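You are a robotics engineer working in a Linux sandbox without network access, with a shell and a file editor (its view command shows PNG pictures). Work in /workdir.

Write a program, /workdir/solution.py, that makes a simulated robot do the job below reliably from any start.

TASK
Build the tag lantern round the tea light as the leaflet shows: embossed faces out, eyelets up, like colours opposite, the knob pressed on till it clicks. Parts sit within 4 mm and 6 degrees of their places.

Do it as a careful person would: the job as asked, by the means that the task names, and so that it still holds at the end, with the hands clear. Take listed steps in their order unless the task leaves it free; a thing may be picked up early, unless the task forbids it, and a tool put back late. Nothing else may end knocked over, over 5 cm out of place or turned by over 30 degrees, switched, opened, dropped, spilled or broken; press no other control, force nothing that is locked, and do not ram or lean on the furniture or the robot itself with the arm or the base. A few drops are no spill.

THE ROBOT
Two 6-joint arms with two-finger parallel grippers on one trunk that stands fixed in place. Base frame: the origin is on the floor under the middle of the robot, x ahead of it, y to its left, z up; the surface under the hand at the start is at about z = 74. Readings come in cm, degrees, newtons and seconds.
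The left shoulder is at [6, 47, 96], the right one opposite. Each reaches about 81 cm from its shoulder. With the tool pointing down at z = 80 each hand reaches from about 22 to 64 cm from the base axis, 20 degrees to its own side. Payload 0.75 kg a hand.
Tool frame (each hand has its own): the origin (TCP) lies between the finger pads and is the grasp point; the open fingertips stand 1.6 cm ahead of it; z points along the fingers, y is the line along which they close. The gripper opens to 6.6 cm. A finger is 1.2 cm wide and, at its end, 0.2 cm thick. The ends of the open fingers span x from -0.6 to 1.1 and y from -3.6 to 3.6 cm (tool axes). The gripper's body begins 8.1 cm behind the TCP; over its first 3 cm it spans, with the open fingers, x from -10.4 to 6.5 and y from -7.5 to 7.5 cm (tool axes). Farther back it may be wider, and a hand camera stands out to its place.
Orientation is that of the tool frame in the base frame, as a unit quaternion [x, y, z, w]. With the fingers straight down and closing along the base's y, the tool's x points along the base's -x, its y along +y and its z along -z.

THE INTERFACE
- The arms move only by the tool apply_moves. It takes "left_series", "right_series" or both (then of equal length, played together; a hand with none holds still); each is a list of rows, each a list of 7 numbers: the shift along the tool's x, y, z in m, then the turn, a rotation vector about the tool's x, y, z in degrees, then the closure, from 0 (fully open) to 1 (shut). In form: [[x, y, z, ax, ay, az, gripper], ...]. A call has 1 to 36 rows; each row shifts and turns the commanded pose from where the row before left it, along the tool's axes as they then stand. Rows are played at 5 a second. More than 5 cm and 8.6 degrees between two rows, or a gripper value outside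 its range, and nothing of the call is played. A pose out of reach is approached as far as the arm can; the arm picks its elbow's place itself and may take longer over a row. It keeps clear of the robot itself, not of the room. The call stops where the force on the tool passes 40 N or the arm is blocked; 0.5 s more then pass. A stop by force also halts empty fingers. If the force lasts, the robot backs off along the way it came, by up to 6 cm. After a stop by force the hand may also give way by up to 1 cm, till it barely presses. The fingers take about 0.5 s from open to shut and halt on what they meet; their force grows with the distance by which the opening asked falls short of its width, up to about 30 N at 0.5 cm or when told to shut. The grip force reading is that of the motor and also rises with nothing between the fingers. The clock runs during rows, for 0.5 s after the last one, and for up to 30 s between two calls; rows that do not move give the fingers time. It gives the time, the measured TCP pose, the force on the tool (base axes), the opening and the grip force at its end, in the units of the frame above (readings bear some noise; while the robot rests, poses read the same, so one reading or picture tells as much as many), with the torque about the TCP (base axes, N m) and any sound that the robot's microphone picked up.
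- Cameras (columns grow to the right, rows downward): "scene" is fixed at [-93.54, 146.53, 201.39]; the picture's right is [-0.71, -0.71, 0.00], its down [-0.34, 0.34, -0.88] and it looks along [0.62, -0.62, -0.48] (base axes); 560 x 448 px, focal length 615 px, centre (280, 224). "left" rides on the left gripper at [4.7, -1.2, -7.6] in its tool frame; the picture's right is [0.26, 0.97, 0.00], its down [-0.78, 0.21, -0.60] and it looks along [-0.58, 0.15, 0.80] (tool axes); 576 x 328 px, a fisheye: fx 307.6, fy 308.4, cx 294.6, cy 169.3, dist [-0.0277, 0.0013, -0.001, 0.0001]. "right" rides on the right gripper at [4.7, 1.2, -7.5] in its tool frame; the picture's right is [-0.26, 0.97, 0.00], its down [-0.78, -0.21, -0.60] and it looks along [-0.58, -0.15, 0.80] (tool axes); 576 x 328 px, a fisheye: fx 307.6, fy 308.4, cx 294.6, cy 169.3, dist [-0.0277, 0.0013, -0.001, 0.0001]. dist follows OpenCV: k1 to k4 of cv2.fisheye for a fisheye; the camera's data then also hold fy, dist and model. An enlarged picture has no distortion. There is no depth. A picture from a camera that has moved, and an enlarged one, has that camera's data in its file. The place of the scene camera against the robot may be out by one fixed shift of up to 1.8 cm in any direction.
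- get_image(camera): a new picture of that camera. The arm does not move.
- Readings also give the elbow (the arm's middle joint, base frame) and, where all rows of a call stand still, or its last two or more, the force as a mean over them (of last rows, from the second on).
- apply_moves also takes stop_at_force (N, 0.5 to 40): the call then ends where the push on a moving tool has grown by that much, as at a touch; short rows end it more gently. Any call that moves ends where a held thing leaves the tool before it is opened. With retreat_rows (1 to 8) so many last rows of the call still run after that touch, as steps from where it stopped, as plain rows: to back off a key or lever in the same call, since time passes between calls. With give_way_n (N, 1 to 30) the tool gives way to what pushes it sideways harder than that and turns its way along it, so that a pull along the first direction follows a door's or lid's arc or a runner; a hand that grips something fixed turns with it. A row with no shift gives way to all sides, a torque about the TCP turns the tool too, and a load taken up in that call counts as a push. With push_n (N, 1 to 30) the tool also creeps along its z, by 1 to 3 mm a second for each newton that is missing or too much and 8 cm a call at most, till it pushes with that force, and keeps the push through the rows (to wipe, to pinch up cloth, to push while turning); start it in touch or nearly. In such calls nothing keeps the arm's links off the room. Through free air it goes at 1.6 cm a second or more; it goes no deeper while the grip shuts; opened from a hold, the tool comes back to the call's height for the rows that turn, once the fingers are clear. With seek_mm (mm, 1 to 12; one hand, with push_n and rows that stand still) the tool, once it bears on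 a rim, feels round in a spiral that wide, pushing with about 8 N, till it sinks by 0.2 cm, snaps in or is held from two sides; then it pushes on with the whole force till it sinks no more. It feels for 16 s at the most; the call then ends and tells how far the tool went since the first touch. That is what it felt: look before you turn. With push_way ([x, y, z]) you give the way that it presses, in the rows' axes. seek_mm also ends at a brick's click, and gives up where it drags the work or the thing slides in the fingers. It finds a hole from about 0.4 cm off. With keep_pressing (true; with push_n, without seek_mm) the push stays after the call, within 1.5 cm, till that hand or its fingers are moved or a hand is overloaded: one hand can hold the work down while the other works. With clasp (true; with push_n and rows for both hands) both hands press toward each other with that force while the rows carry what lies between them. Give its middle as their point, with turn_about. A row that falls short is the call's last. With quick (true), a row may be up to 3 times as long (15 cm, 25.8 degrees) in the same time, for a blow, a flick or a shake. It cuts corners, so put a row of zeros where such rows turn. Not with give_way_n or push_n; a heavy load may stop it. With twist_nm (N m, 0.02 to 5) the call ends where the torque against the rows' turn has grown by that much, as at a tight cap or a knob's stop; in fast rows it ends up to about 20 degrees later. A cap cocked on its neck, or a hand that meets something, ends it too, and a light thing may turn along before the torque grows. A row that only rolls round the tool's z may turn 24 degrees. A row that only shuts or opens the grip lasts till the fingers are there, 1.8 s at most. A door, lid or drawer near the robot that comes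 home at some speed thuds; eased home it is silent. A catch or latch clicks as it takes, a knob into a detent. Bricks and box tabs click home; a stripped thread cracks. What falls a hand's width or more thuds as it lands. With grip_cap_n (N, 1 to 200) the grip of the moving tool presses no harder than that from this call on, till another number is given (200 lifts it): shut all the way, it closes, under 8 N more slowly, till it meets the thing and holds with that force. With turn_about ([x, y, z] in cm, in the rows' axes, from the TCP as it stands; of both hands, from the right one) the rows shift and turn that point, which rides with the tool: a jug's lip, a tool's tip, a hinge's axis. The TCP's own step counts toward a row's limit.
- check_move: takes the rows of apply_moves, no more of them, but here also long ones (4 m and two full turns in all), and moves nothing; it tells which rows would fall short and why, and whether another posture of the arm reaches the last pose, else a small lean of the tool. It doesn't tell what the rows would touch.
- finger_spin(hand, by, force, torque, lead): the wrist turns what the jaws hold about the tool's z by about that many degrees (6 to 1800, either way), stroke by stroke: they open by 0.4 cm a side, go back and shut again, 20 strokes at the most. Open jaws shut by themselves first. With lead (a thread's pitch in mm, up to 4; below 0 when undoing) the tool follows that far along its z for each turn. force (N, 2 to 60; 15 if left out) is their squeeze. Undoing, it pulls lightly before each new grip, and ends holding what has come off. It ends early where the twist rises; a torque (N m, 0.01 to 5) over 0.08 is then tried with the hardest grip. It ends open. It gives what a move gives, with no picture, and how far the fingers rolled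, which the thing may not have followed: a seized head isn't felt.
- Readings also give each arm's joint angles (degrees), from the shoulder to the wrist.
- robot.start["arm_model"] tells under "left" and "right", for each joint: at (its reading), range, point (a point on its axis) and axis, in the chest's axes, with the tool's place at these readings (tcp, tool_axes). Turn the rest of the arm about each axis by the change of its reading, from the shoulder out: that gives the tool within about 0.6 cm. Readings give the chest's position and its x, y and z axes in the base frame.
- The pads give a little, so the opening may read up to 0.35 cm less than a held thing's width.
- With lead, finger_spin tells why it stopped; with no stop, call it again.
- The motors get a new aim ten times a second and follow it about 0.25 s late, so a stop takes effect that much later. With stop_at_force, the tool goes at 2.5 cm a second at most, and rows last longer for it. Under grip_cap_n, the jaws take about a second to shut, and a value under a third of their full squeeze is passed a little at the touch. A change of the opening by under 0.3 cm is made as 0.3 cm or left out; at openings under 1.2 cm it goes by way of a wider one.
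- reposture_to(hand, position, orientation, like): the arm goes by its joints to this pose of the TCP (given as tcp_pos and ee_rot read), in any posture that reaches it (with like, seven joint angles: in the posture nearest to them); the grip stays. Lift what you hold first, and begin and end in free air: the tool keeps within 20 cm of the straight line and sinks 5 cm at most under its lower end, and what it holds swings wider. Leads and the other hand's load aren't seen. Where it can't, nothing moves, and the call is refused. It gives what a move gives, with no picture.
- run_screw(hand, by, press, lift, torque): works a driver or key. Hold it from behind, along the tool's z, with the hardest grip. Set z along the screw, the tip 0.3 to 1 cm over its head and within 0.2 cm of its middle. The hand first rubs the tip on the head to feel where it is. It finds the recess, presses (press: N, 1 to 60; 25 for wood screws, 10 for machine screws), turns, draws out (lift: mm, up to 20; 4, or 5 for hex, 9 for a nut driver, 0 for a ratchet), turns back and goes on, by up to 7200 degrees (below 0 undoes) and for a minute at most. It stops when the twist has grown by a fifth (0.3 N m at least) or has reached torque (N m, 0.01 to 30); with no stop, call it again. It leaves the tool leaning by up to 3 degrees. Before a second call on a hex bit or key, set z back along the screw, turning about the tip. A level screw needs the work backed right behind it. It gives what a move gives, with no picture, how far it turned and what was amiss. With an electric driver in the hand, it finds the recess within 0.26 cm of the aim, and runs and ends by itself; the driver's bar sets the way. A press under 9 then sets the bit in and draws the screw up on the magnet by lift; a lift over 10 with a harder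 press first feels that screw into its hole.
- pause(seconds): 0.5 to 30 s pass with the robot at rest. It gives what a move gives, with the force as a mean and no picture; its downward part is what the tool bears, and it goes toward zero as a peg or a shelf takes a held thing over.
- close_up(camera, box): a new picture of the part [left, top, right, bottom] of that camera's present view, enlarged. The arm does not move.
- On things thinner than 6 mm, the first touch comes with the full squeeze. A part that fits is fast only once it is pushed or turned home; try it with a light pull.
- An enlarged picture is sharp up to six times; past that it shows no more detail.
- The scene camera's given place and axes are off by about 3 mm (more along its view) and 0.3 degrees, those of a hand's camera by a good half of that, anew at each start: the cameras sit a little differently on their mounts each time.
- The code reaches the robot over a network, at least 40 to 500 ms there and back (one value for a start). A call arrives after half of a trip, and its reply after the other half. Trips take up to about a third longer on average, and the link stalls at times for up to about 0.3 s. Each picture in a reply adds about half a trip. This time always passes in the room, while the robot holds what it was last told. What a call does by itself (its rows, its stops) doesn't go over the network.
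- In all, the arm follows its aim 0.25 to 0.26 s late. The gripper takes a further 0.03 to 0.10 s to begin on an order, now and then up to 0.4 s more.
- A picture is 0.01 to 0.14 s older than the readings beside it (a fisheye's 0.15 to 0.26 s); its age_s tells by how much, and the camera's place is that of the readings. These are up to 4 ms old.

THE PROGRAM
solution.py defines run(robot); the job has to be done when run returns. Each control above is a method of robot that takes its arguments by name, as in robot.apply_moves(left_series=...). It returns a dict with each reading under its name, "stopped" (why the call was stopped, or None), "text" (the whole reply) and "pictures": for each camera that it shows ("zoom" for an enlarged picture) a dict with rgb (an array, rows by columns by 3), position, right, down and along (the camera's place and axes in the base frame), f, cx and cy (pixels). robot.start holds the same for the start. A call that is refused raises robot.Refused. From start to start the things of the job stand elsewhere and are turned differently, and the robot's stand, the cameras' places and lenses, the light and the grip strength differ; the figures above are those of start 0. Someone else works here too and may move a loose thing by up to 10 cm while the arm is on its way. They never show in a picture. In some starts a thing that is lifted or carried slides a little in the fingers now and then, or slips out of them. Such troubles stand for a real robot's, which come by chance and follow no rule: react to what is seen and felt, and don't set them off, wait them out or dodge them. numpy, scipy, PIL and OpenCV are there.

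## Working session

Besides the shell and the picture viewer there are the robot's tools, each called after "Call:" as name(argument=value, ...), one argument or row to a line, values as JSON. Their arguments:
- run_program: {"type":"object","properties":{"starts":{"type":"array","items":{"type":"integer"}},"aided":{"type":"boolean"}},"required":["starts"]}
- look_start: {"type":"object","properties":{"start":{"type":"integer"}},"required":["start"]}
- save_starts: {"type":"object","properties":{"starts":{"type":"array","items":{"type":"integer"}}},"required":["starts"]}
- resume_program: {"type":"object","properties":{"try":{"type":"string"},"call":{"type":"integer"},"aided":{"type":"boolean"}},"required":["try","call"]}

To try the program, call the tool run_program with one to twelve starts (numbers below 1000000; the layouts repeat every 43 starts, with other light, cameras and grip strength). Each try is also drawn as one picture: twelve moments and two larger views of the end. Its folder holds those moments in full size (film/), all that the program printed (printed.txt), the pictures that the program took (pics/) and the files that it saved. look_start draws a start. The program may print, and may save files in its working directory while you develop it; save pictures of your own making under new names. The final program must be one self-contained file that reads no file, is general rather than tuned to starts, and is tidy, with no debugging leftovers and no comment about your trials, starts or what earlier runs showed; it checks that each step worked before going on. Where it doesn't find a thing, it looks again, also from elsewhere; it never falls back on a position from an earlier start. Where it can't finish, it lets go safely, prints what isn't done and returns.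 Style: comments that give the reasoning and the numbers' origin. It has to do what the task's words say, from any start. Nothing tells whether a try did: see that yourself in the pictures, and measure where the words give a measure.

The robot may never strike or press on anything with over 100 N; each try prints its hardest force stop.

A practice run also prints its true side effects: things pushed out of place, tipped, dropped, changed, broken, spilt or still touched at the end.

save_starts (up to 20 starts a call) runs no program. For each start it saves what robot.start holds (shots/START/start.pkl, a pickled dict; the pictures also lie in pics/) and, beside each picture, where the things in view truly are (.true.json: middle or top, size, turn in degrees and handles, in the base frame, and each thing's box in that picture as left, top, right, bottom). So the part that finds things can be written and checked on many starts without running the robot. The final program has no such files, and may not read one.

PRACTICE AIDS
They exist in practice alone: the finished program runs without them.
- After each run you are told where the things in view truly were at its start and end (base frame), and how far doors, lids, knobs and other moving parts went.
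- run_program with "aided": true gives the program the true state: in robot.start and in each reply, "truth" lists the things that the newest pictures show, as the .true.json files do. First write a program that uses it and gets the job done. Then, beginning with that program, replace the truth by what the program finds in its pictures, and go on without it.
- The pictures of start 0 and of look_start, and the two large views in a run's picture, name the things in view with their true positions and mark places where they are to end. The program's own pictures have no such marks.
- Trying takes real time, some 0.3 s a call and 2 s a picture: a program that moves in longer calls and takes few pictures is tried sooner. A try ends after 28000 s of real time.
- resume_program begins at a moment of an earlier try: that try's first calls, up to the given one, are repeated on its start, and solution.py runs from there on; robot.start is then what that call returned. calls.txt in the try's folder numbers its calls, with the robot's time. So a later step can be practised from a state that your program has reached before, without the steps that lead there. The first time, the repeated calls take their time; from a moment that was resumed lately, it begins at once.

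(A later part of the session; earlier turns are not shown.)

```bash
cd /workdir && cat src/p30_vision.py
```

```text
# ======================================================================================
# Vision: poses are found by laying the shapes' edges on the edges in the pictures.
# ======================================================================================

class Body:
    """A frame with an uncertain pose against its parent (the base if there is none).

    `doubt` is the spread of that pose along and about its own axes."""

    def __init__(self, T, shape=None, parent=None, doubt=(0,) * 6, name=""):
        self.T, self.shape, self.parent, self.name = T, shape, parent, name
        self.doubt = np.array(doubt, float)

    @property
    def world(self):
        return self.T if self.parent is None else self.parent.world @ self.T

    @property
    def at(self):
        return self.world[:3, 3]

    @property
    def middle(self):
        return apply(self.world, (self.shape.low + self.shape.high) / 2)

    def attach(self, parent):
        """Changes the parent and leaves the body where it is."""
        self.T, self.parent = self.world if parent is None else inverse(parent.world) @ self.world, parent

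    def rides_on(self, other):
        return self is other or (self.parent is not None and self.parent.rides_on(other))


def put(bodies, poses):
    for body, T in zip(bodies, poses):
        body.T = T


def best_of(body, starts, attempt):
    """Makes an attempt at fitting a body from each start; keeps the pose that it rates best, and tells that rating."""
    tries = []
    for start in starts:
        body.T = start
        tries.append((attempt(), body.T))
    rating, body.T = max(tries, key=lambda tried: tried[0])
    return rating


class View:
    """A picture, the camera that took it, and the bodies that may stand in its way."""

    def __init__(self, picture, camera, blockers=(), gain=1.0):
        self.lens = {key: value for key, value in picture.items() if key != "rgb"}
        self.rgb = picture["rgb"].astype(np.float32) * np.float32(gain)
        self.soft = cv2.GaussianBlur(self.rgb, (0, 0), 0.9)
        self.camera, self.blockers = camera, list(blockers)
        self.size = np.array(self.rgb.shape[1::-1])

    def project(self, points):
        return project(self.lens, apply(inverse(self.camera.world), points))

    def rays(self, pixels):
        """Unit directions, in the base's axes, of what shows at these pixels."""
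        lens = self.lens
        flat = (np.asarray(pixels, float) - [lens["cx"], lens["cy"]]) / [lens["f"], lens.get("fy", lens["f"])]
        depth = np.ones(flat.shape[:-1])
        if "dist" in lens:
            bent = np.maximum(np.linalg.norm(flat, axis=-1), 1e-9)
            angle = bent
            for _ in range(4):
                angle = bent / fisheye_factor(lens, angle)
            depth = bent / np.tan(angle)
        return unit(np.concatenate([flat, depth[..., None]], -1)) @ self.camera.world[:3, :3].T

    def on_plane(self, pixels, z):
        rays, eye = self.rays(pixels), self.camera.at
        return eye + rays * ((z - eye[2]) / np.minimum(rays[..., 2:], -1e-6))

    def sees(self, points, bodies=(), border=3):
        eye = self.camera.world
        pixels = self.project(points)
        seen = ((pixels > border) & (pixels < self.size - border)).all(1) & ((points - eye[:3, 3]) @ eye[:3, 2] > 1)
        blockers = [(body.shape, body.world) for body in dict.fromkeys([*bodies, *self.blockers])]
        seen[seen] = in_sight(eye[:3, 3], points[seen], blockers)
        return seen

    def colours(self, pixels):
        grid = (np.asarray(pixels) - 0.5).astype(np.float32)
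        flat = grid.reshape(len(grid), -1, 2)
        taken = cv2.remap(self.soft, flat[..., 0], flat[..., 1], cv2.INTER_LINEAR, borderMode=cv2.BORDER_REPLICATE)
        return taken.reshape(grid.shape[:-1] + (3,))


def in_sight(eye, points, blockers):
    """Which of the points the eye sees past the blockers, given as (shape, pose)."""
    seen = np.ones(len(points), bool)
    for shape, T in blockers:
        back = inverse(T)
        seen[seen] = ~shape.hides(apply(back, eye), apply(back, points[seen]))
    return seen


def fisheye_factor(lens, angle):
    return 1 + sum(k * angle ** (2 * i + 2) for i, k in enumerate(lens["dist"]))


def project(lens, points):
    """Pixels of points that are given in the camera's axes."""
    if "dist" in lens:
        radius = np.maximum(np.linalg.norm(points[..., :2], axis=-1), 1e-9)
        angle = np.arctan2(radius, points[..., 2])
        scale = angle * fisheye_factor(lens, np.minimum(angle, 1.6)) / radius
    else:
        scale = 1 / np.maximum(points[..., 2], 1e-3)
    return points[..., :2] * scale[..., None] * [lens["f"], lens.get("fy", lens["f"])] + [lens["cx"], lens["cy"]]


class Edges:
    """The edge samples of one body that one view shows, and how they move with the free poses."""

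    def __init__(self, view, body, others, free, most=260):
        T, eye = body.world, view.camera.at
        rows = body.shape.samples
        sight = unit(apply(inverse(T), eye) - rows[:, :3])
        facing = np.c_[(sight * rows[:, 6:9]).sum(1), (sight * rows[:, 9:12]).sum(1)]
        smooth, inner, _, sided = rows[:, 12:].T > 0
        outline = facing.min(1) < 0
        keep = np.where(sided, facing[:, 0], facing.max(1)) > 0
        keep &= (outline | ~smooth) & (np.abs((sight * rows[:, 3:6]).sum(1)) < 0.995)
        keep[keep] = view.sees(apply(T, rows[keep, :3]), others)
        index = np.flatnonzero(keep)
        if len(index) > most:
            index = index[np.linspace(0, len(index) - 1, most).astype(int)]
        rows = rows[index]
        self.view, self.body, self.count = view, body, len(index)
        self.outer = ((outline | sided) & ~inner)[index]
        self.colour = rows[:, 14].astype(int)
        self.mirrors = (sided & (facing[:, 0] < 0.35))[index]  # a glossy face, seen at a grazing angle
        self.points = points = apply(T, rows[:, :3])
        self.pixels = view.project(points)
        slope = np.stack([view.project(points + 0.01 * axis) - self.pixels for axis in np.eye(3)], -1) / 0.01
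        self.tangent = unit(np.einsum("nij,nj->ni", slope, rows[:, 3:6] @ T[:3, :3].T))
        normal = self.tangent[:, ::-1] * [1, -1]
        pull = np.einsum("ni,nij->nj", normal, slope)
        away = (rows[:, 6:9] * ~sided[index, None] + rows[:, 9:12]) @ T[:3, :3].T
        outward = np.where((pull * away).sum(1) < 0, -1, 1)[:, None]
        self.normal, pull = normal * outward, pull * outward
        self.swell = np.linalg.norm(pull, axis=1) * self.outer  # pixels for each cm that the outline grows
        columns = []
        for node in free:
            W = node.world
            sign = int(body.rides_on(node)) - int(view.camera.rides_on(node))
            columns += [sign * pull @ W[:3, :3], sign * RAD * np.cross(points - W[:3, 3], pull) @ W[:3, :3]]
        self.jacobian = np.hstack(columns) if columns else np.zeros((self.count, 0))

    def scan(self, reach):
        """Edge strength (0 to 1) and colour gradient at each pixel step across the samples."""
        steps = np.arange(-reach - 3, reach + 4)
        across = self.pixels[:, None] + steps[None, :, None] * self.normal[:, None]
        # Averaging along the edge calms the camera's grain and the parts' textures.
        rgb = sum(self.view.colours(across + k * self.tangent[:, None]) for k in (-4, -2, 0, 2, 4)) / 5
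        gradient = np.linalg.norm(rgb[:, 4:-2] - rgb[:, 2:-4], axis=-1)
        # A step counts in proportion to the brightness there, so dark parts get their due.
        contrast = gradient / (rgb[:, 3:-3].mean(-1) + 25)
        strength = contrast ** 2 / (contrast ** 2 + 0.11 ** 2)
        own = np.choose(self.colour[:, None], [test(rgb) for test in self.body.shape.colours])
        own = np.maximum(own, 0.8 * self.mirrors[:, None])
        inside, outside = own[:, :-6], own[:, 6:]
        fits = np.where(self.outer[:, None], inside * (1 - 0.35 * outside), 0.3 + 0.7 * np.maximum(inside, outside))
        return strength * fits, gradient


class Fit:
    """Moves the free bodies, within their doubt, until the targets' edges lie on the pictures'."""

    def __init__(self, views, targets, free):
        self.views, self.targets, self.free = views, targets, free
        self.start = [node.T for node in free]
        self.spread = np.maximum(np.concatenate([node.doubt for node in free]), 1e-4)
        self.random = np.random.default_rng(0)

    def edges(self):
        found = [Edges(view, body, self.targets, self.free) for view in self.views for body in self.targets]
        return [edges for edges in found if edges.count]

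    def offset(self):
        """How far the free bodies have gone from their starts, in units of their doubt."""
        gone = [inverse(start) @ node.T for start, node in zip(self.start, self.free)]
        return np.concatenate([np.r_[T[:3, 3], turn_of(T)] for T in gone]) / self.spread

    def move(self, step):
        for node, six in zip(self.free, (step * self.spread).reshape(-1, 6)):
            node.T = node.T @ twist(six)

    def search(self, scale=1.0):
        """A random search that narrows round by round; edges are blurred to match its width."""
        groups = self.edges()
        if not groups:
            return self
        J = np.vstack([edges.jacobian for edges in groups]) * self.spread
        reach = int(np.clip(2.8 * scale * np.percentile(np.linalg.norm(J, axis=1), 85), 6, 110))
        strength = np.vstack([edges.scan(reach)[0] for edges in groups]).astype(np.float32)
        rows, gone = np.arange(len(J))[None] * strength.shape[1], self.offset()
        # The few samples that alone tell of some direction count more than the many that say the same.
        weight = np.sqrt((J @ np.linalg.inv(J.T @ J + 4 * np.eye(len(gone))) * J).sum(1) + 1e-9)
        weight = (weight / weight.sum()).astype(np.float32)
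        tries = self.random.normal(size=(1500, len(gone))) * scale * 1.2
        tries[0] = 0
        blur = reach / 9
        while True:
            table = cv2.dilate(strength, np.ones((1, 2 * int(blur / 2) + 1), np.uint8))
            table = cv2.GaussianBlur(table, (2 * int(2 * blur) + 1, 1), blur * 0.7)
            table -= 0.6 * cv2.blur(table, (2 * int(4 * blur) + 1, 1))  # busy texture is no edge
            table[:, [0, -1]] = 0
            moved = tries.astype(np.float32) @ J.T.astype(np.float32)
            taken = table.ravel()[rows + np.clip(moved + (reach + 0.5), 0, 2 * reach).astype(np.int32)]
            worth = taken @ weight - 0.0015 * ((tries + gone) ** 2).sum(1)
            best = tries[np.argsort(-worth)[:40]]
            if blur < 1.3:
                break
            # New tries scatter round the best ones by about the blur, in every direction that shows.
            scatter = np.linalg.inv(J.T @ J / len(J) / (0.6 * blur) ** 2 + np.eye(len(gone)) / (0.5 * scale) ** 2)
            noise = self.random.normal(size=(760, len(gone))) @ np.linalg.cholesky(scatter).T
            tries = np.vstack([best, best[(self.random.random(760) ** 2 * 40).astype(int)] + noise])
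            blur *= 0.68
        self.move(best[0])
        return self

    def polish(self, reaches=(6, 4, 3)):
        """Robust least squares on the nearest strong edge of each sample."""
        self.sigma = self.spread.copy()
        for reach in reaches:
            groups = self.edges()
            if not groups:
                break
            J = np.vstack([edges.jacobian for edges in groups]) * self.spread
            # Blur makes a part look some 0.2 mm larger or smaller; on a small one that would pass for distance.
            J = np.c_[J, np.vstack([0.02 * np.outer(edges.swell, [edges.body is body for body in self.targets])
                                    for edges in groups])]
            miss, weight = (np.concatenate(part) for part in zip(*(nearest_edge(edges, reach) for edges in groups)))
            step, gone = np.zeros(J.shape[1]), np.r_[self.offset(), np.zeros(len(self.targets))]
            for _ in range(5):
                # Neighbouring samples err alike, so each counts as if it were good to 2 pixels only.
                w = weight / (1 + ((miss - J @ step) / (0.25 * reach)) ** 2) / 2.0 ** 2
                information = J.T @ (J * w[:, None]) + np.eye(len(step))
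                step = np.linalg.solve(information, J.T @ (w * miss) - gone)
            self.move(step[:len(self.spread)])
            self.sigma = np.sqrt(np.diag(np.linalg.inv(information)))[:len(self.spread)] * self.spread
        return self

    def run(self):
        return self.search(1.0).search(0.3).polish()

    def support(self, body=None):
        """The share of the samples in sight that lie on an edge, and how many are in sight."""
        groups = [edges for edges in self.edges() if body in (None, edges.body)]
        if not groups:
            return 0.0, 0
        miss, weight = (np.concatenate(part) for part in zip(*(nearest_edge(edges, 3) for edges in groups)))
        return float(np.mean(ramp(weight, 0.1, 0.4) * (np.abs(miss) < 1.6))), len(miss)


def nearest_edge(edges, reach):
    """For each sample: how many pixels outward the best edge lies, and how strong it is."""
    strength, gradient = edges.scan(reach + 1)
    before, here, after = gradient[:, :-2], gradient[:, 1:-1], gradient[:, 2:]
    steps = np.arange(-reach, reach + 1)
    worth = strength[:, 1:-1] * ((here >= before) & (here > after)) * np.exp(-0.5 * (steps / reach) ** 2)
    row, best = np.arange(len(worth)), worth.argmax(1)
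    a, b, c = before[row, best], here[row, best], after[row, best]
    return steps[best] + np.clip(0.5 * (a - c) / np.minimum(a - 2 * b + c, -1e-6), -0.5, 0.5), worth[row, best]
```

```bash
cd /workdir && cat src/p40_arm.py src/p50_cell.py
```

```text
# ======================================================================================
# The arms.
# ======================================================================================

class Kinematics:
    """The six real joints of robot.start["arm_model"] (its third one is a dummy)."""

    JOINTS = [0, 1, 3, 4, 5, 6]

    def __init__(self, model, chest):
        self.home = np.array(model["at"])[self.JOINTS]
        self.limits = np.array(model["range"])[self.JOINTS]
        self.points = apply(chest, np.array(model["point"])[self.JOINTS])
        self.axes = unit(np.array(model["axis"])[self.JOINTS]) @ chest[:3, :3].T
        self.tool = chest @ rigid(model["tcp"], model["tool_axes"])

    def chain(self, joints):
        """The tool's pose, and a point on each joint's axis with that axis."""
        R, shift = np.eye(3), np.zeros(3)
        points, axes = np.empty((6, 3)), np.empty((6, 3))
        for i, angle in enumerate(joints - self.home):
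            points[i], axes[i] = R @ self.points[i] + shift, R @ self.axes[i]
            R = R @ turn(self.axes[i] * angle)
            shift = points[i] - R @ self.points[i]
        return pose(shift, R) @ self.tool, points, axes

    def forward(self, joints):
        return self.chain(joints)[0]

    def posture(self, T):
        """Rough joint angles for a pose, elbow up and wrist bent down; None if out of reach.

        By the arm model both links are 30.3 cm long, the upper one is set off by 11.3
        degrees, and the TCP lies 20 cm beyond the wrist."""
        wrist = T[:3, 3] - 20 * T[:3, 2] - self.points[1]
        far = np.linalg.norm(wrist)
        if far > 60.5:
            return None
        bend, slope = np.arccos(far / 60.6) / RAD, np.arccos(wrist[2] / far) / RAD
        R = turn([0, -slope - bend, 0]) @ turn([0, 0, -bearing(wrist)]) @ T[:3, :3]
        mirror = np.sign(self.axes[0, 2])  # the left arm counts its rolling joints the other way
        return np.array([mirror * bearing(wrist), slope - bend - 11.3, 2 * bend + 11.3,
                         mirror * bearing(R[:, 2]), tilt_of(R), mirror * bearing([-R[2, 0], R[2, 1]])])

    def solve(self, T, joints):
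        """Joint angles for a pose, by damped Newton steps from `joints`; None if out of reach."""
        for _ in range(30):
            now, points, axes = self.chain(joints)
            miss = np.r_[T[:3, 3] - now[:3, 3], cv2.Rodrigues(T[:3, :3] @ now[:3, :3].T)[0].ravel() / RAD]
            if np.abs(miss).max() < 2e-3:
                return joints
            J = np.vstack([RAD * np.cross(axes, now[:3, 3] - points).T, axes.T])
            step = J.T @ np.linalg.solve(J @ J.T + 1e-5 * np.eye(6), miss)
            joints = joints + step * min(1.0, 25 / np.abs(step).max())
        return None


def is_easy(joints):
    """Inside the joints' ranges, clear of a straight elbow or wrist, where the arm stalls or swings
    round, and with the elbow at most 8 cm farther out than the shoulder: a wall stands beside the table."""
    outward = -30 * np.sin(joints[0] * RAD) * np.sin(joints[1] * RAD)
    return outward < 8 and ((joints > [-170, -100, 24, -125, 14, -168]) & (joints < [170, 67, 165, 125, 122, 168])).all()


# How far a hand may truly be from its readings: at first, and once the offsets are known.
RAW_DOUBT = (1.2, 1.2, 0.8, 3.5, 3.5, 3.0)
HAND_DOUBT = (0.25, 0.25, 0.25, 0.5, 0.5, 0.7)
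SOFTNESS = np.array([1, 1, 1, 3, 3, 3])  # of the joints, against each other: the wrist has the smaller motors


class Link:
    """The robot, its latest readings, and whether it has heard something click home."""

    def __init__(self, robot):
        self.robot, self.readings, self.clicked = robot, robot.start, False

    def call(self, control, **arguments):
        try:
            reply = getattr(self.robot, control)(**arguments)
        except self.robot.Refused as refusal:
            raise Trouble(f"{control} was refused: {refusal}") from refusal
        if "time_s" in reply:
            self.readings = reply
        if "out of reach" in reply["text"]:  # such a call isn't stopped, but it ends somewhere else
            reply["stopped"] = reply["stopped"] or "it would have met the other arm or a joint's limit"
        self.clicked |= any(line.startswith("heard") and ("snap" in line or "click" in line)
                            for line in reply["text"].splitlines())
        return reply


class Arm:
    """One arm, with what has been learnt about its errors.

    Three poses are kept apart: the commanded one, the one that the motors read (which
    trails the command by the joints' friction) and the true one (the readings plus fixed
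    joint offsets, plus what the latest picture showed beyond them)."""

    def __init__(self, link, side):
        start = link.robot.start
        self.link, self.side = link, side
        chest = rigid(start["chest position"], start["chest axes"])
        self.kinematics = Kinematics(start["arm_model"][side], chest)
        self.shoulder = self.kinematics.points[1]
        self.command = self.read_pose()
        self.closure = 0.0
        self.offsets = np.zeros(6)
        self.seen_error = np.eye(4)
        self.doubt = RAW_DOUBT
        # Per joint, command minus reading = sag + direction * friction; both are learnt.
        self.lag = np.c_[np.zeros(6), [0.35, 0.65, 0.2, 0.2, 0.1, 0.2]]
        self.lag_doubt = np.array([np.diag([0.2, 0.12]) ** 2] * 6)
        picture = start["pictures"][side]
        self.lens = {key: value for key, value in picture.items() if key != "rgb"}
        self.gain = white_balance(picture["rgb"], np.ones(3))
        self.mount = inverse(self.command) @ rigid(picture["position"], [picture[axis] for axis in ("right", "down", "along")])
        # What is held rides on the pads; it can slide on them and pivot about the closing line.
        self.pads = Body(np.eye(4), doubt=(0.2, 0.12, 0.2, 0.8, 2.0, 1.0))
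        self.held = None
        self.refresh()

    def refresh(self):
        """New bodies for the hand and its camera; earlier pictures keep theirs."""
        self.hand = Body(self.pose(), make_hand(round(self.reading("opening"), 1)), doubt=self.doubt, name=self.side)
        self.camera = Body(self.mount, parent=self.hand)
        self.pads.parent = self.hand

    def hold(self, part, grip):
        """The fingers have shut on a part; `grip` is the tool's pose in the part's frame."""
        self.pads.T = np.eye(4)
        part.T, part.parent, self.held = inverse(grip), self.pads, part

    def release(self):
        """What was held is held no longer; returns it."""
        part, self.held = self.held, None
        if part:
            part.attach(None)
        return part

    def carrying(self, T):
        """The tool's pose that brings the held part to pose T."""
        return T @ inverse(self.pads.T @ self.held.T)

    def reading(self, name):
        return self.link.readings[f"{self.side}_{name}"]

    def read_pose(self):
        return pose(self.reading("tcp_pos"), Rotation.from_quat(self.reading("ee_rot")).as_matrix())

    def joints(self):
        """The motors' angles; the pose reading gives them more finely than their own readings."""
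        rough = np.array(self.reading("joint angles"))[Kinematics.JOINTS]
        fine = self.kinematics.solve(self.read_pose(), rough)
        return rough if fine is None or np.abs(fine - rough).max() > 3 else fine

    def pose(self, joints=None):
        return self.seen_error @ self.kinematics.forward((self.joints() if joints is None else joints) + self.offsets)

    def posture(self, T):
        """Rough motor angles for a true pose, or None where the arm would move badly."""
        joints = self.kinematics.posture(T)
        return joints - self.offsets if joints is not None and is_easy(joints - self.offsets) else None

    def bodies(self, joints=None, opening=None):
        """The hand, the forearm and what is held, as (shape, pose), here or at other joint angles."""
        T, points, axes = self.kinematics.chain((self.joints() if joints is None else joints) + self.offsets)
        T = self.seen_error @ T
        forearm = pose(points[2], np.c_[np.cross(axes[2], axes[3]), axes[2], axes[3]])
        hand = self.hand.shape if opening is None else make_hand(opening)
        return [(hand, T), (FOREARM, forearm)] + ([(self.held.shape, T @ self.pads.T @ self.held.T)] if self.held else [])

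    def correct(self, T):
        """A picture has shown that the tool is truly at T."""
        error = T @ inverse(self.pose()) @ self.seen_error
        self.seen_error = rigid(error[:3, 3], error[:3, :3].T)  # else rounding would treble each time

    def solve(self, T, near=None):
        near = self.joints() if near is None else near
        joints = self.kinematics.solve(inverse(self.seen_error) @ T, near + self.offsets)
        return None if joints is None else joints - self.offsets

    def reach(self, T, near=None):
        joints = self.solve(T, near)
        if joints is None:
            raise Trouble(f"the {self.side} arm can't reach {np.round(T[:3, 3])}")
        return joints

    def rows_through(self, path):
        """Rows that lead the command through these joint angles, one row for each."""
        rows = []
        for joints in path:
            T = self.kinematics.forward(joints)
            step = inverse(self.command) @ T
            parts = int(max(np.linalg.norm(step[:3, 3]) / 4.9, np.linalg.norm(turn_of(step)) / 8.5)) + 1
            spin = turn_of(step) / parts
            for k in range(parts):
                rows.append([*(turn(-k * spin) @ step[:3, 3] / parts / 100), *spin, self.closure])
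            self.command = T
        return rows

    def play(self, rows):
        for first in range(0, len(rows), 36):
            series = [[float(value) for value in row] for row in rows[first:first + 36]]
            reply = self.link.call("apply_moves", **{f"{self.side}_series": series})
            if reply["stopped"]:
                self.lose_command()
                break
        self.refresh()
        if self.held and "left the tool" in (reply["stopped"] or ""):
            raise Slipped(self.release())
        return reply

    def lose_command(self):
        """After a stop the command lies somewhere near the reading."""
        self.command = self.read_pose()
        self.lag[:, 0] = 0
        self.lag_doubt[:, 0, 0] += 0.5 ** 2

    def follow(self, path, free=True):
        """Moves through joint angles, each joint's command leading by its friction. An arm that is
        held up goes back the way it came.

        `free` says that nothing is touched, so the lag at the end tells of the joints alone."""
        first = self.joints()
        before, way, aims = first, np.zeros(6), []
        for joints in path:
            # Under 0.06 degrees (0.5 mm) a joint is better left resting in its dead band.
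            step = joints - before
            way = np.where(np.abs(step) > 0.06, np.sign(step), way)
            before = np.where(np.abs(step) > 0.06, joints, before)
            aims.append(joints + self.lag[:, 0] + 0.9 * way * self.lag[:, 1])
        stopped = self.play(self.rows_through(aims + aims[-1:]))["stopped"]
        miss = difference(self.pose(), self.pose(path[-1]))
        if stopped or (free and (np.linalg.norm(miss[:3]) > 2.5 or np.linalg.norm(miss[3:]) > 6)):
            route = np.array([first, *path])
            back = route[np.linalg.norm(route - self.joints(), axis=1).argmin()::-1]
            self.play(self.rows_through(back + self.lag[:, 0]))
            self.lose_command()
            raise Trouble(f"the {self.side} arm was held up on its way ({stopped or 'something is in it'})")
        if free:
            self.learn_lag(aims[-1], way, first)

    def learn_lag(self, aim, way, first):
        """One Kalman step for each joint that has moved the way it was led."""
        now = self.joints()
        travelled = np.abs(now - first).sum()
        for i, noise in enumerate((0.06, 0.08, 0.08, 0.4, 0.2, 0.4)):
            P = self.lag_doubt[i] + np.diag([1e-3, 1e-4]) * (0.2 + travelled / 5)
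            if way[i]:
                h = np.array([1.0, way[i]])
                gain = P @ h / (h @ P @ h + noise ** 2)
                self.lag[i] += gain * (aim[i] - now[i] - h @ self.lag[i])
                self.lag[i, 1] = np.clip(self.lag[i, 1], 0, 1.2)
                P = P - np.outer(gain, h @ P)
            self.lag_doubt[i] = P

    def line(self, *poses, step=2.0, free=True):
        """Moves the true tool along straight lines, `step` cm (or thrice as many degrees) a row."""
        path, joints, here = [], self.joints(), self.pose()
        for T in poses:
            way = difference(T, here)
            count = int(max(np.linalg.norm(way[:3]) / step, np.linalg.norm(way[3:]) / (3 * step))) + 1
            for part in np.arange(1, count + 1) / count:
                joints = self.reach(between(here, T, part), joints)
                path.append(joints)
            here = T
        self.follow(path, free)

    def settle(self, T, within=0.04, tries=8, point=(0, 0, 0)):
        """Repeats a short move until that point of the tool is `within` so many cm of its aim."""
        for _ in range(tries):
            if np.abs(apply(self.pose(), point) - apply(T, point)).max() < within:
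                break
            self.line(T)

    def creep(self, *poses):
        """Goes through poses that lie in one direction, a short move for each. Every move makes up for
        most of what the joints fell short in the last, which keeps the tool within 1.5 mm of its line."""
        for T in poses:
            self.line(T, step=0.4, free=False)
            self.lag[:, 0] += 0.6 * (self.reach(T) - self.joints())

    def dipped(self, joints, point, z):
        """These joint angles with the shoulder alone turned until a point of the tool is at height z."""
        for _ in range(3):
            T, points, axes = self.kinematics.chain(joints + self.offsets)
            at = apply(self.seen_error @ T, point)
            joints = joints + np.eye(6)[1] * (z - at[2]) / (RAD * np.cross(axes[1], at - points[1])[2])
        return joints

    def bear_down(self, joints, depth):
        """Commands the tool `depth` cm below where it is held up at these joint angles. Each joint is
        wound up in proportion to its lever, so the push is straight down though the arm is springy."""
        T, points, axes = self.kinematics.chain(joints + self.offsets)
        levers = RAD * np.cross(axes, T[:3, 3] - points)[:, 2]
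        wind = -levers * SOFTNESS
        aim = joints + self.lag[:, 0] + wind * depth / -(wind @ levers)
        return self.play(self.rows_through([aim, aim]))

    def grip(self, opening):
        """Opens or shuts the fingers to that many cm, and tells what they then read."""
        self.closure = float(np.clip(1 - opening / 6.55, 0, 1))
        self.play([[0] * 6 + [self.closure]] * 2)
        return self.reading("opening")


class Trouble(Exception):
    """A step can't be done."""


class Lost(Trouble):
    """A part isn't where it was thought to be."""

    def __init__(self, part, why="isn't where it should be"):
        super().__init__(f"the {part.name} {why}")
        self.part = part


class Slipped(Lost):
    def __init__(self, part):
        super().__init__(part, "has slipped out of the fingers")


# ======================================================================================
# The cell: both arms among the things, free paths, and looking.
# ======================================================================================

def strain(joints):
    """0 for an easy posture; about 1 for a stretched elbow or a straight or twisted wrist."""
    return (ramp(joints[2], 50, 24) ** 2 + ramp(joints[4], 35, 14) ** 2 + ramp(joints[4], 105, 122) ** 2
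            + 0.5 * (joints[3] / 90) ** 2 + (joints[5] / 165) ** 4)


class Cell:
    def __init__(self, robot):
        self.link = Link(robot)
        self.left, self.right = Arm(self.link, "left"), Arm(self.link, "right")
        table, stand = ((15, 100), (-75, 75), (60, TABLE_Z)), ((-25, 20), (-65, 65), (60, 86))
        wall = (-25, 100), (-75, -62), (60, 140)
        self.furniture = [Body(np.eye(4), make_blocks(box)) for box in (table, stand, wall)]
        self.things = []
        self.last_look, self.stale = None, []  # where a hand last looked from, and where that came to nothing

    def other(self, arm):
        return self.right if arm is self.left else self.left

    def obstacles(self, arm, ignore=()):
        """All that this arm must keep clear of, as (shape, pose)."""
        standing = [body for body in self.furniture + self.things if body not in ignore and not (
            body.rides_on(self.left.hand) or body.rides_on(self.right.hand))]
        return [(body.shape, body.world) for body in standing]

    def room(self, mine, obstacles, enough=0.0):
        """The least gap between two sets of (shape, pose); it stops short once under `enough`."""
        least = 6.0
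        for shape, T in mine:
            for other, U in obstacles:
                least = min(least, gap_between(shape, T, other, U))
                if least < enough:
                    return least
        return least

    def choose(self, arm, options, obstacles, margin=0.2):
        """The best of several plans, each (cost, [(tool pose, opening), ...], *whatever is to be returned).

        Strained postures and narrow gaps add to the cost."""
        postures, gaps, ranked = {}, {}, []
        for cost, stations, *rest in options:
            keys = [((np.round(T, 3) + 0.0).tobytes(), opening) for T, opening in stations]
            for key, (T, _) in zip(keys, stations):
                if key not in postures:
                    postures[key] = arm.posture(T)
                if postures[key] is None:
                    break
            else:
                ranked.append((cost + max(strain(postures[key]) for key in keys), keys, stations, rest))
        best, best_cost = None, np.inf
        for cost, keys, stations, rest in sorted(ranked, key=lambda plan: plan[0]):
            if cost >= best_cost:
                break
            for key, (T, opening) in zip(keys, stations):
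                if key not in gaps:
                    gaps[key] = self.room([(make_hand(opening), T), arm.bodies(postures[key])[1]], obstacles, margin)
                if gaps[key] < margin:
                    break
            else:
                cost += sum(0.6 * ramp(gaps[key], margin + 1.0, margin) ** 2 for key in keys)
                if cost < best_cost:
                    best, best_cost = rest, cost
        return best

    def travel(self, arm, T, margin=1.5):
        """Goes to a pose by the joints, over whatever stands between."""
        arm.seen_error = np.eye(4)
        first, last = arm.joints(), arm.posture(T)
        last = None if last is None else arm.solve(T, last)
        if last is None:
            raise Trouble(f"the {arm.side} arm can't reach {np.round(T[:3, 3])}")
        obstacles = self.obstacles(arm) + self.other(arm).bodies()
        ends = [(arm.pose(joints)[:3, 3], self.room(arm.bodies(joints), obstacles, -9) - 0.15) for joints in (first, last)]

        if ends[1][1] < -0.3:
            raise Trouble(f"there is no room for the {arm.side} hand at {np.round(T[:3, 3])}")

        def is_free(a, b):
            path = pace([a, b])
            for joints in path[len(path) // 2:] + path[:len(path) // 2]:
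                mine = arm.bodies(joints)
                if is_easy(a) and is_easy(b) and not is_easy(joints):
                    return False
                # Within 5 cm of either end the gap may be as narrow as it is there.
                need = min(margin, *(gap + 0.3 * max(0, np.linalg.norm(mine[0][1][:3, 3] - at) - 5) for at, gap in ends))
                if self.room(mine, obstacles, need) < need:
                    return False
            return True

        if is_free(first, last):
            return arm.follow(pace([first, last]))
        # Routes grow from both ends until two of them meet: first up, then back along the fingers, then anyhow.
        routes, random = ([[first]], [[last]]), np.random.default_rng(0)
        for attempt in range(240):
            own, others = routes[attempt % 2], routes[1 - attempt % 2]
            stage = attempt // 2
            route = own[-1] if stage < 6 else own[random.integers(len(own))]
            here = arm.pose(route[-1])
            step = -5 * here[:3, 2] if stage % 2 else 6 * UP
            if stage >= 6:
                step, here = step + random.normal(size=3) * 5, here @ pose(R=turn(random.normal(size=3) * 12))
            via = arm.solve(shifted(here, step), route[-1])
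            if via is not None and is_easy(via) and is_free(route[-1], via):
                own.append(route + [via])
                for far in others[::-1][:4]:
                    if is_free(via, far[-1]):
                        route = own[-1] + far[::-1]
                        return arm.follow(pace(route[::-1] if attempt % 2 else route))
        raise Trouble(f"the {arm.side} arm has no free way to {np.round(T[:3, 3])}")

    def picture(self, arm, points=None, pad=0.6):
        """An enlarged picture of these points and `pad` cm round them, or the camera's whole view."""
        blockers = [arm.hand, self.other(arm).hand] + self.things
        if points is None or not len(points):
            picture = self.link.call("get_image", camera=arm.side)["pictures"][arm.side]
            gain = white_balance(picture["rgb"], arm.gain)
            arm.gain = 0.7 * arm.gain + 0.3 * gain  # exposure changes with the view; enlarged pictures get the mean
            return View(picture, arm.camera, blockers, gain)
        local = apply(inverse(arm.camera.world), points)
        pixels = project(arm.lens, local)
        pad *= arm.lens["f"] / np.linalg.norm(local, axis=1).min()
        low, high = np.maximum(pixels.min(0) - pad, 0), np.minimum(pixels.max(0) + pad, HAND_PICTURE)
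        half = np.minimum(max(48, (high - low).max() / 2), HAND_PICTURE / 2)  # 96 pixels make a sixfold zoom
        middle = np.clip((low + high) / 2, half, HAND_PICTURE - half)
        box = [int(value) for value in (*(middle - half), *(middle + half))]
        return View(self.link.call("close_up", camera=arm.side, box=box)["pictures"]["zoom"], arm.camera, blockers, arm.gain)

    def viewpoint(self, arm, points, distance, slant, azimuth=None, extra=(), sight=()):
        """A free pose from which the camera sees the points, from about `distance` cm away,
        `slant` degrees off the vertical and, if given, looking toward one of the `azimuth` directions.

        `extra` lists further obstacles, and `sight` what may hide the points."""
        middle = points.mean(0)
        obstacles = self.obstacles(arm) + self.other(arm).bodies() + list(extra)
        radial = bearing(middle - arm.shoulder)
        ranked = []
        for toward, lean, roll, up, far in itertools.product(
                range(-75, 76, 15), (0, 15, 30, 45, 60), (0, -45, 45, -90, 90), (15, 3), (1, 1.2, 1.45, 1.75)):
            T = tool((0, 0, 0), radial + toward, lean, roll)
            way = T[:3, :3] @ arm.mount[:3, :3] @ [0, -np.sin(up * RAD), np.cos(up * RAD)]
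            cost = ((np.arccos(-way[2]) / RAD - slant) / 15) ** 2 + 3 * (far - 1) + abs(roll) / 300 + 0.2 * (up < 10)
            if azimuth is not None:
                cost += (np.abs(wrap(bearing(way) - np.array(azimuth))).min() / 20) ** 2
            if cost < 6:
                eye = middle - way * distance * far
                T[:3, 3] = eye - T[:3, :3] @ arm.mount[:3, 3]
                joints = arm.posture(T)
                if joints is not None:
                    cost += 3 * any(np.linalg.norm(T[:3, 3] - at) < 6 for at in self.stale)
                    ranked.append((cost + strain(joints), joints, T, eye))
        best, best_cost = None, np.inf
        for cost, joints, T, eye in sorted(ranked, key=lambda option: option[0]):
            if cost >= best_cost:
                break
            mine = arm.bodies(joints)
            cost += 8 * (1 - in_sight(eye, points, [*sight, *mine]).mean())
            if cost < best_cost and self.room(mine, obstacles, 2.5) >= 2.5:
                best, best_cost = T, cost
        if best is None:
            raise Trouble(f"the {arm.side} hand finds no place to look from")
        self.last_look = best[:3, 3]
        return best


def pace(route):
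    """Joint angles along a route, one set for a row; each leg starts and ends gently."""
    path = []
    for a, b in zip(route, route[1:]):
        # About 3 cm or 7 degrees of the tool's motion make the longest step.
        length = np.abs((b - a) / [3, 3, 4, 7, 7, 7]).max()
        count = int(1.4 * length) + 2 if length > 0 else 0
        path += [a + (b - a) * (1 - np.cos(np.pi * k / count)) / 2 for k in range(1, count + 1)]
    return path or [route[-1]]


HAND_PICTURE = np.array([576, 328])
```

```bash
cd /workdir && cat src/p55_survey.py
```

```text
# ======================================================================================
# The survey: the arms' offsets, and where the parts lie.
# ======================================================================================

GRID_STEP = 0.5
GRID = np.stack(np.meshgrid(np.arange(24, 68, GRID_STEP), np.arange(-62, 54, GRID_STEP), indexing="ij"), -1)


def patches(views, test, width, heights, known=()):
    """A map of the table: how much each place looks like a patch of that colour and width."""
    total, count = np.zeros((2, GRID[..., 0].size))
    for view, z in itertools.product(views, heights):
        points = np.c_[GRID.reshape(-1, 2), np.full(len(total), z)]
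        seen = view.sees(points, known)
        if seen.any():
            total[seen] += test(view.colours(view.project(points[seen])))
            count[seen] += 1
    share = (total / (count + 0.3 * len(heights))).reshape(GRID.shape[:2])
    inner, outer = (cv2.blur(share, (2 * int(size / GRID_STEP / 2) + 1,) * 2) for size in (0.8 * width, width + 5))
    return inner - outer


def peaks(score, count, least=0.1):
    """The best places on a map, 4 cm or more apart."""
    score, found = score.copy(), []
    while len(found) < count and score.max() > least:
        found.append(GRID[np.unravel_index(score.argmax(), score.shape)])
        score[np.linalg.norm(GRID - found[-1], axis=-1) < 4] = 0
    return found


def board_pose(score, places):
    """The pose of a board that puts all its places on high spots of a map."""
    best = -np.inf, None
    for yaw in range(-30, 31, 2):
        steps = np.round(np.array(places) @ turn([0, 0, yaw])[:2, :2].T / GRID_STEP).astype(int)
        total = sum(np.roll(np.sqrt(score.clip(0)), -step, (0, 1)) for step in steps)
        if total.max() > best[0]:
            best = total.max(), upright([*GRID[np.unravel_index(total.argmax(), total.shape)], BOARD_Z], yaw)
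    return best[1]


def axis_turns(tilts, apart):
    """Turns that tilt the z axis by these angles, in directions about `apart` degrees from each other."""
    return [turn(tilt * heading(way)) for tilt in tilts
            for way in np.linspace(0, 360, max(1, round(360 * np.sin(tilt * RAD) / apart)), endpoint=False)]


# How a loose part shows from afar (colour, width, height), and how it may lie: the height of its
# origin over the ground and the doubt of that, the turns to try and the doubt of the tilt round each.
Look = collections.namedtuple("Look", "test width height origin depth turns tilt")
QUARTER = [turn([0, 0, yaw]) for yaw in range(0, 90, 15)]
LOOKS = {FOOT: Look(is_dark_wood, 10, 76.0, FOOT_HEIGHT, 1.2, QUARTER, 3),
         FRAME: Look(is_dark_wood, 9, 76.3, 0.7, 0.6, QUARTER, 6),
         ROOF: Look(is_red_copper, 8, 76.5, 1.3, 0.6, QUARTER, 7),
         TEA_LIGHT: Look(is_cream, 3.8, 76.0, 0.2, 0.4, axis_turns((0, 20), 20), 7),
         KNOB: Look(is_jet, 2, 75.6, 1.05, 0.25, axis_turns(range(0, 181, 30), 30), 10)}
ENOUGH_SUPPORT = 0.55


class Survey(Cell):
    def __init__(self, robot):
        super().__init__(robot)
        self.foot, self.tea_light = Body(np.eye(4), FOOT, name="foot"), Body(np.eye(4), TEA_LIGHT, name="tea light")
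        self.frame, self.roof = Body(np.eye(4), FRAME, name="frame"), Body(np.eye(4), ROOF, name="roof")
        self.knob = Body(np.eye(4), KNOB, name="knob")
        self.posts, self.tags = [], []

    def survey(self):
        # Until the parts are known, the hands keep above all that may stand on the table, and off the shelf at its left.
        unknown = Body(np.eye(4), make_blocks(((25, 70), (-55, 45), (70, 90)), ((63, 90), (-30, 30), (70, 102)),
                                              ((51, 100), (51, 110), (60, 112))))
        self.furniture.append(unknown)
        self.find_mount(self.left)
        self.find_mount(self.right)
        self.calibrate()
        left, right = self.overlook(self.left), self.overlook(self.right)
        self.posts = self.find_board(self.left, left, POST_BOARD, POST_PLACES, {POST: is_jet})
        self.tags = self.find_board(self.right, right, TAG_BOARD, TAG_PLACES, {PINK_TAG: is_pink, TEAL_TAG: is_teal})
        # From the tag board's middle, the table begins 20 cm nearer. The leaflet begins 15 cm or more farther
        # and leans back by 29 degrees; the shelf begins 11 cm farther and 89 cm to the left.
        x, y, _ = self.tags[0].parent.at
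        leaflet = np.vstack([box_corners((x + front, x + 45), (-60, 30), (z,)) for front, z in ((15, 74), (29.5, 101))])
        shelf = make_blocks(((x + 10.5, 100), (y + 88, 110), (60, 112)))
        self.furniture += [Body(np.eye(4), Shape().solid(leaflet, edges=False)), Body(np.eye(4), shelf)]
        self.furniture.remove(unknown)
        self.table_front = x - 19
        self.find(self.left, self.frame, left)
        self.find(self.left, self.tea_light, left)
        self.find(self.right, self.roof, right)

    def park(self, arm):
        side = np.sign(arm.shoulder[1])
        self.travel(arm, tool([32, 40 * side, 105], -20 * side))

    def find_mount(self, arm):
        """A hand's camera may sit 6 mm off its given place, which is more than some grips are deep.
        Its own fingertips show by how much; if their background is poor, it looks again elsewhere."""
        fingers = Body(np.eye(4), make_fingertips(arm.reading("opening")))
        for _ in range(2):
            view = self.picture(arm)
            view.blockers, view.camera = [], Body(arm.mount, doubt=(0.15, 0.15, 0.3, 0.17, 0.17, 0.17))
            if Fit([view], [fingers], [view.camera]).run().support()[0] > 0.7:
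                arm.mount = view.camera.T
                return arm.refresh()
            self.park(arm)

    def calibrate(self):
        """Each joint truly stands some degrees off its reading. Both hands look at the foot from
        three sides; the offsets are those under which it is one foot, lying flat on the table."""
        for _ in range(3):
            sightings = []
            for arm in (self.left, self.right):
                arm.offsets, arm.doubt = np.zeros(6), RAW_DOUBT
            for arm in (self.left, self.right):
                self.park(self.other(arm))
                for slant, swing in ((35, 0), (50, 25), (40, -25)):
                    self.sight_foot(arm, slant, swing, bool(sightings))
                    sightings.append((arm, arm.joints(), inverse(self.foot.T) @ arm.hand.world))
                    misfit = self.solve_offsets(sightings)
            # If the foot was moved meanwhile, the sightings don't agree.
            if misfit < 4:
                self.left.doubt = self.right.doubt = HAND_DOUBT
                self.things.append(self.foot)
                return
        raise Trouble("the arms' offsets could not be measured")

    def sight_foot(self, arm, slant, swing, known):
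        """Lays the foot on a picture, with the hand taken to be where it is believed. A finger or the
        picture's edge may cut it off, so the likeliest patch gets a second look that is aimed at it."""
        look = LOOKS[FOOT]
        for spot in [self.foot.at[:2]] * known + [(46, -3), (37, -3), (55, -3), (42, 8), (42, -14)]:
            with contextlib.suppress(Trouble):  # a spot may be out of this arm's sight
                for _ in range(2):
                    points = np.r_[spot, look.height] + square_stack((6, 0))
                    azimuth = bearing(spot - arm.shoulder[:2]) + swing
                    self.travel(arm, self.viewpoint(arm, points, 30, slant, [azimuth]), 3)
                    score = patches([self.overview(arm)], look.test, look.width, [look.height])
                    places = peaks(score * (np.abs(GRID[..., 1]) < 22), 2)
                    if any(self.examine(arm, self.foot, place)[0] > ENOUGH_SUPPORT for place in places):
                        return
                    if not places:
                        break
                    spot = places[0]
        raise Lost(self.foot)

    def solve_offsets(self, sightings):
        """Fits the offsets and the foot's place; returns the largest misfit, in units of the usual one."""
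        def foot_at(x):
            return upright([x[12], x[13], TABLE_Z + FOOT_HEIGHT], x[14])

        def misfits(x):
            found = []
            for arm, joints, from_foot in sightings:
                hand = arm.kinematics.forward(joints + (x[:6] if arm is self.left else x[6:12]))
                quarter = 90 * np.round((yaw_of(hand @ inverse(from_foot)) - x[14]) / 90)
                found.append(difference(hand, foot_at(x) @ upright((0, 0, 0), quarter) @ from_foot))
            return np.r_[(np.array(found) / [0.2, 0.2, 0.3, 0.3, 0.3, 0.3]).ravel(), x[:12] / 4]

        fit = least_squares(misfits, np.r_[self.left.offsets, self.right.offsets, self.foot.at[:2], yaw_of(self.foot.T)])
        self.left.offsets, self.right.offsets, self.foot.T = fit.x[:6], fit.x[6:12], foot_at(fit.x)
        return np.abs(fit.fun).max()

    def overview(self, arm):
        """The camera's whole view; the hands count as a little larger than they are, lest they pass for parts."""
        view = self.picture(arm)
        own = Body(arm.hand.T, make_hand(round(arm.reading("opening"), 1), 0.3))
        view.blockers = [own] + [Body(T, shape) for shape, T in self.other(arm).bodies()]
        return view

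    def overlook(self, arm, again=0):
        """Three views of the arm's half of the table; each time `again`, from other places."""
        side, views = np.sign(arm.shoulder[1]), []
        self.park(self.other(arm))
        for y, swing in ((13, 0), (27, 0), (41, -15)) if again % 2 == 0 else ((8, -25), (22, 20), (46, -30)):
            with contextlib.suppress(Trouble):  # the other views may do
                self.travel(arm, tool((34 + 6 * again, y * side, 101), swing * side, -12 + 8 * again * (y < 15)), 3)
                views.append(self.overview(arm))
        return views

    def find_board(self, arm, views, shape, places, kinds):
        """Finds a board by the four parts that stand on it, and returns those."""
        for again in range(1, 4):
            maps = {kind: patches(views, test, 2, (78, 80.5, 83)) for kind, test in kinds.items()}
            board = Body(board_pose(sum(maps.values()), places), shape, doubt=(0.7, 0.7, 0.02, 0.05, 0.05, 3), name="board")
            parts = []
            for x, y in places:
                near = np.linalg.norm(GRID - apply(board.T, [x, y, 0])[:2], axis=-1) < 1.5
                kind = max(maps, key=lambda kind: maps[kind][near].sum())
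                parts.append(Body(upright((x, y, 0), 180), kind, board, name="post" if kind is POST else "tag"))
            self.things += [board] + parts
            points = np.vstack([apply(part.world, part.shape.corners) for part in parts])
            self.park(self.other(arm))
            self.travel(arm, self.viewpoint(arm, points, 34, 45, [yaw_of(board.T)]), 3)
            fit = Fit([self.picture(arm, points, 2)], parts, [board]).search().run()
            if min(fit.support(part)[0] for part in parts) > 0.25:
                return parts
            del self.things[-5:]
            views = self.overlook(arm, again % 3)
        raise Trouble(f"the {parts[0].name}s are nowhere to be seen")

    def ground(self, place):
        """The height of the table or board at a place."""
        boards = [body for body in self.things if body.name == "board"]
        on_board = any(np.abs(apply(inverse(board.T), [*place[:2], 0])[:2]).max() < 13 for board in boards)
        return BOARD_Z if on_board else TABLE_Z

    def examine(self, arm, part, place):
        """Lays a part, turned every way it may lie, on an enlarged picture of a place."""
        look = LOOKS[part.shape]
        half = 0.6 * look.width
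        view = self.picture(arm, np.r_[place, look.height] + square_stack((half, -1), (half, 2)), 1.5)
        part.parent = None
        return self.try_turns([view], part, [*place, self.ground(place) + look.origin]), view

    def try_turns(self, views, part, at):
        look, tries = LOOKS[part.shape], []
        part.doubt = np.array([0.7, 0.7, look.depth, look.tilt, look.tilt, 6])
        for R in look.turns:
            part.T = pose(at, R)
            share, count = Fit(views, [part], [part]).search().search(0.4).polish((5, 3)).support()
            tries.append((share * ramp(count, 10, 40), part.T))
        share, part.T = max(tries, key=lambda tried: tried[0])
        return share

    def find(self, arm, part, views=None):
        """Finds a loose part: first its colour from afar, then its edges from two sides."""
        if part.name in ("post", "tag") and self.look_again(arm, part):
            return self.things.append(part)
        if part.shape not in LOOKS:
            raise Trouble(f"the {part.name} no longer stands, and can't be picked up lying flat")
        look, other = LOOKS[part.shape], self.other(arm)
        for arm, again in ((arm, 0), (arm, 1), (other, 0), (arm, 2), (other, 1)):
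            score = patches(views or self.overlook(arm, again), look.test, look.width, [look.height], self.things)
            views = None
            score[np.linalg.norm(GRID - self.foot.at[:2], axis=-1) < 6] = 0
            for place in peaks(score, 3):
                with contextlib.suppress(Trouble):  # a place may be out of this arm's sight
                    if self.inspect(arm, part, place):
                        return self.things.append(part)
        raise Trouble(f"the {part.name} is nowhere to be seen")

    def forget(self, part):
        self.things = [body for body in self.things if body is not part]
        part.attach(None)

    def look_again(self, arm, part):
        """Whether a part shows, from some two sides, about where it was thought to stand."""
        points, believed = outline(part), part.T
        sight = [(body.shape, body.world) for body in self.things]
        self.park(self.other(arm))
        for swings in ((40, -40), (10, -65), (65, -10)):
            views = []
            for azimuth in bearing(part.at - arm.shoulder) + np.array(swings):
                self.travel(arm, self.viewpoint(arm, points, 28, 50, [azimuth], [(part.shape, part.world)], sight))
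                views.append(self.picture(arm, points, 1.5))
            part.doubt = np.array([0.7, 0.7, 0.7, 3, 3, 4])
            Fit(views, [part], [part]).run()
            fit = Fit(views, [part], [part] + [view.camera.parent for view in views]).search(0.3).polish()
            if fit.support()[0] > 0.8 * ENOUGH_SUPPORT:
                return True
            part.T = believed
        return False

    def inspect(self, arm, part, place):
        look = LOOKS[part.shape]
        points = np.r_[place, look.height] + square_stack((0.4 * look.width, 0))
        radial = bearing(points[0] - arm.shoulder)
        sight = [(body.shape, body.world) for body in self.things if body is not part]
        self.park(self.other(arm))
        # The part may reach 7 cm above the table, and so may others that are yet to be found.
        low = [(make_blocks(((20, 70), (-62, 50), (70, 81))), np.eye(4))]
        distance = 15 + look.width
        self.travel(arm, self.viewpoint(arm, points, distance, 35, [radial + 25], low, sight), 3)
        share, first = self.examine(arm, part, place)
        if share < 0.8 * ENOUGH_SUPPORT:
            return False
        self.travel(arm, self.viewpoint(arm, points, distance, 55, [radial - 25], low, sight), 3)
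        second = self.picture(arm, apply(part.world, part.shape.corners), 1.5)
        Fit([second], [part], [arm.hand]).search(1.5).search(0.4)
        self.try_turns([first, second], part, part.at)
        fit = Fit([first, second], [part], [part, first.camera.parent, arm.hand]).search(0.3).polish()
        return fit.support()[0] > ENOUGH_SUPPORT
```

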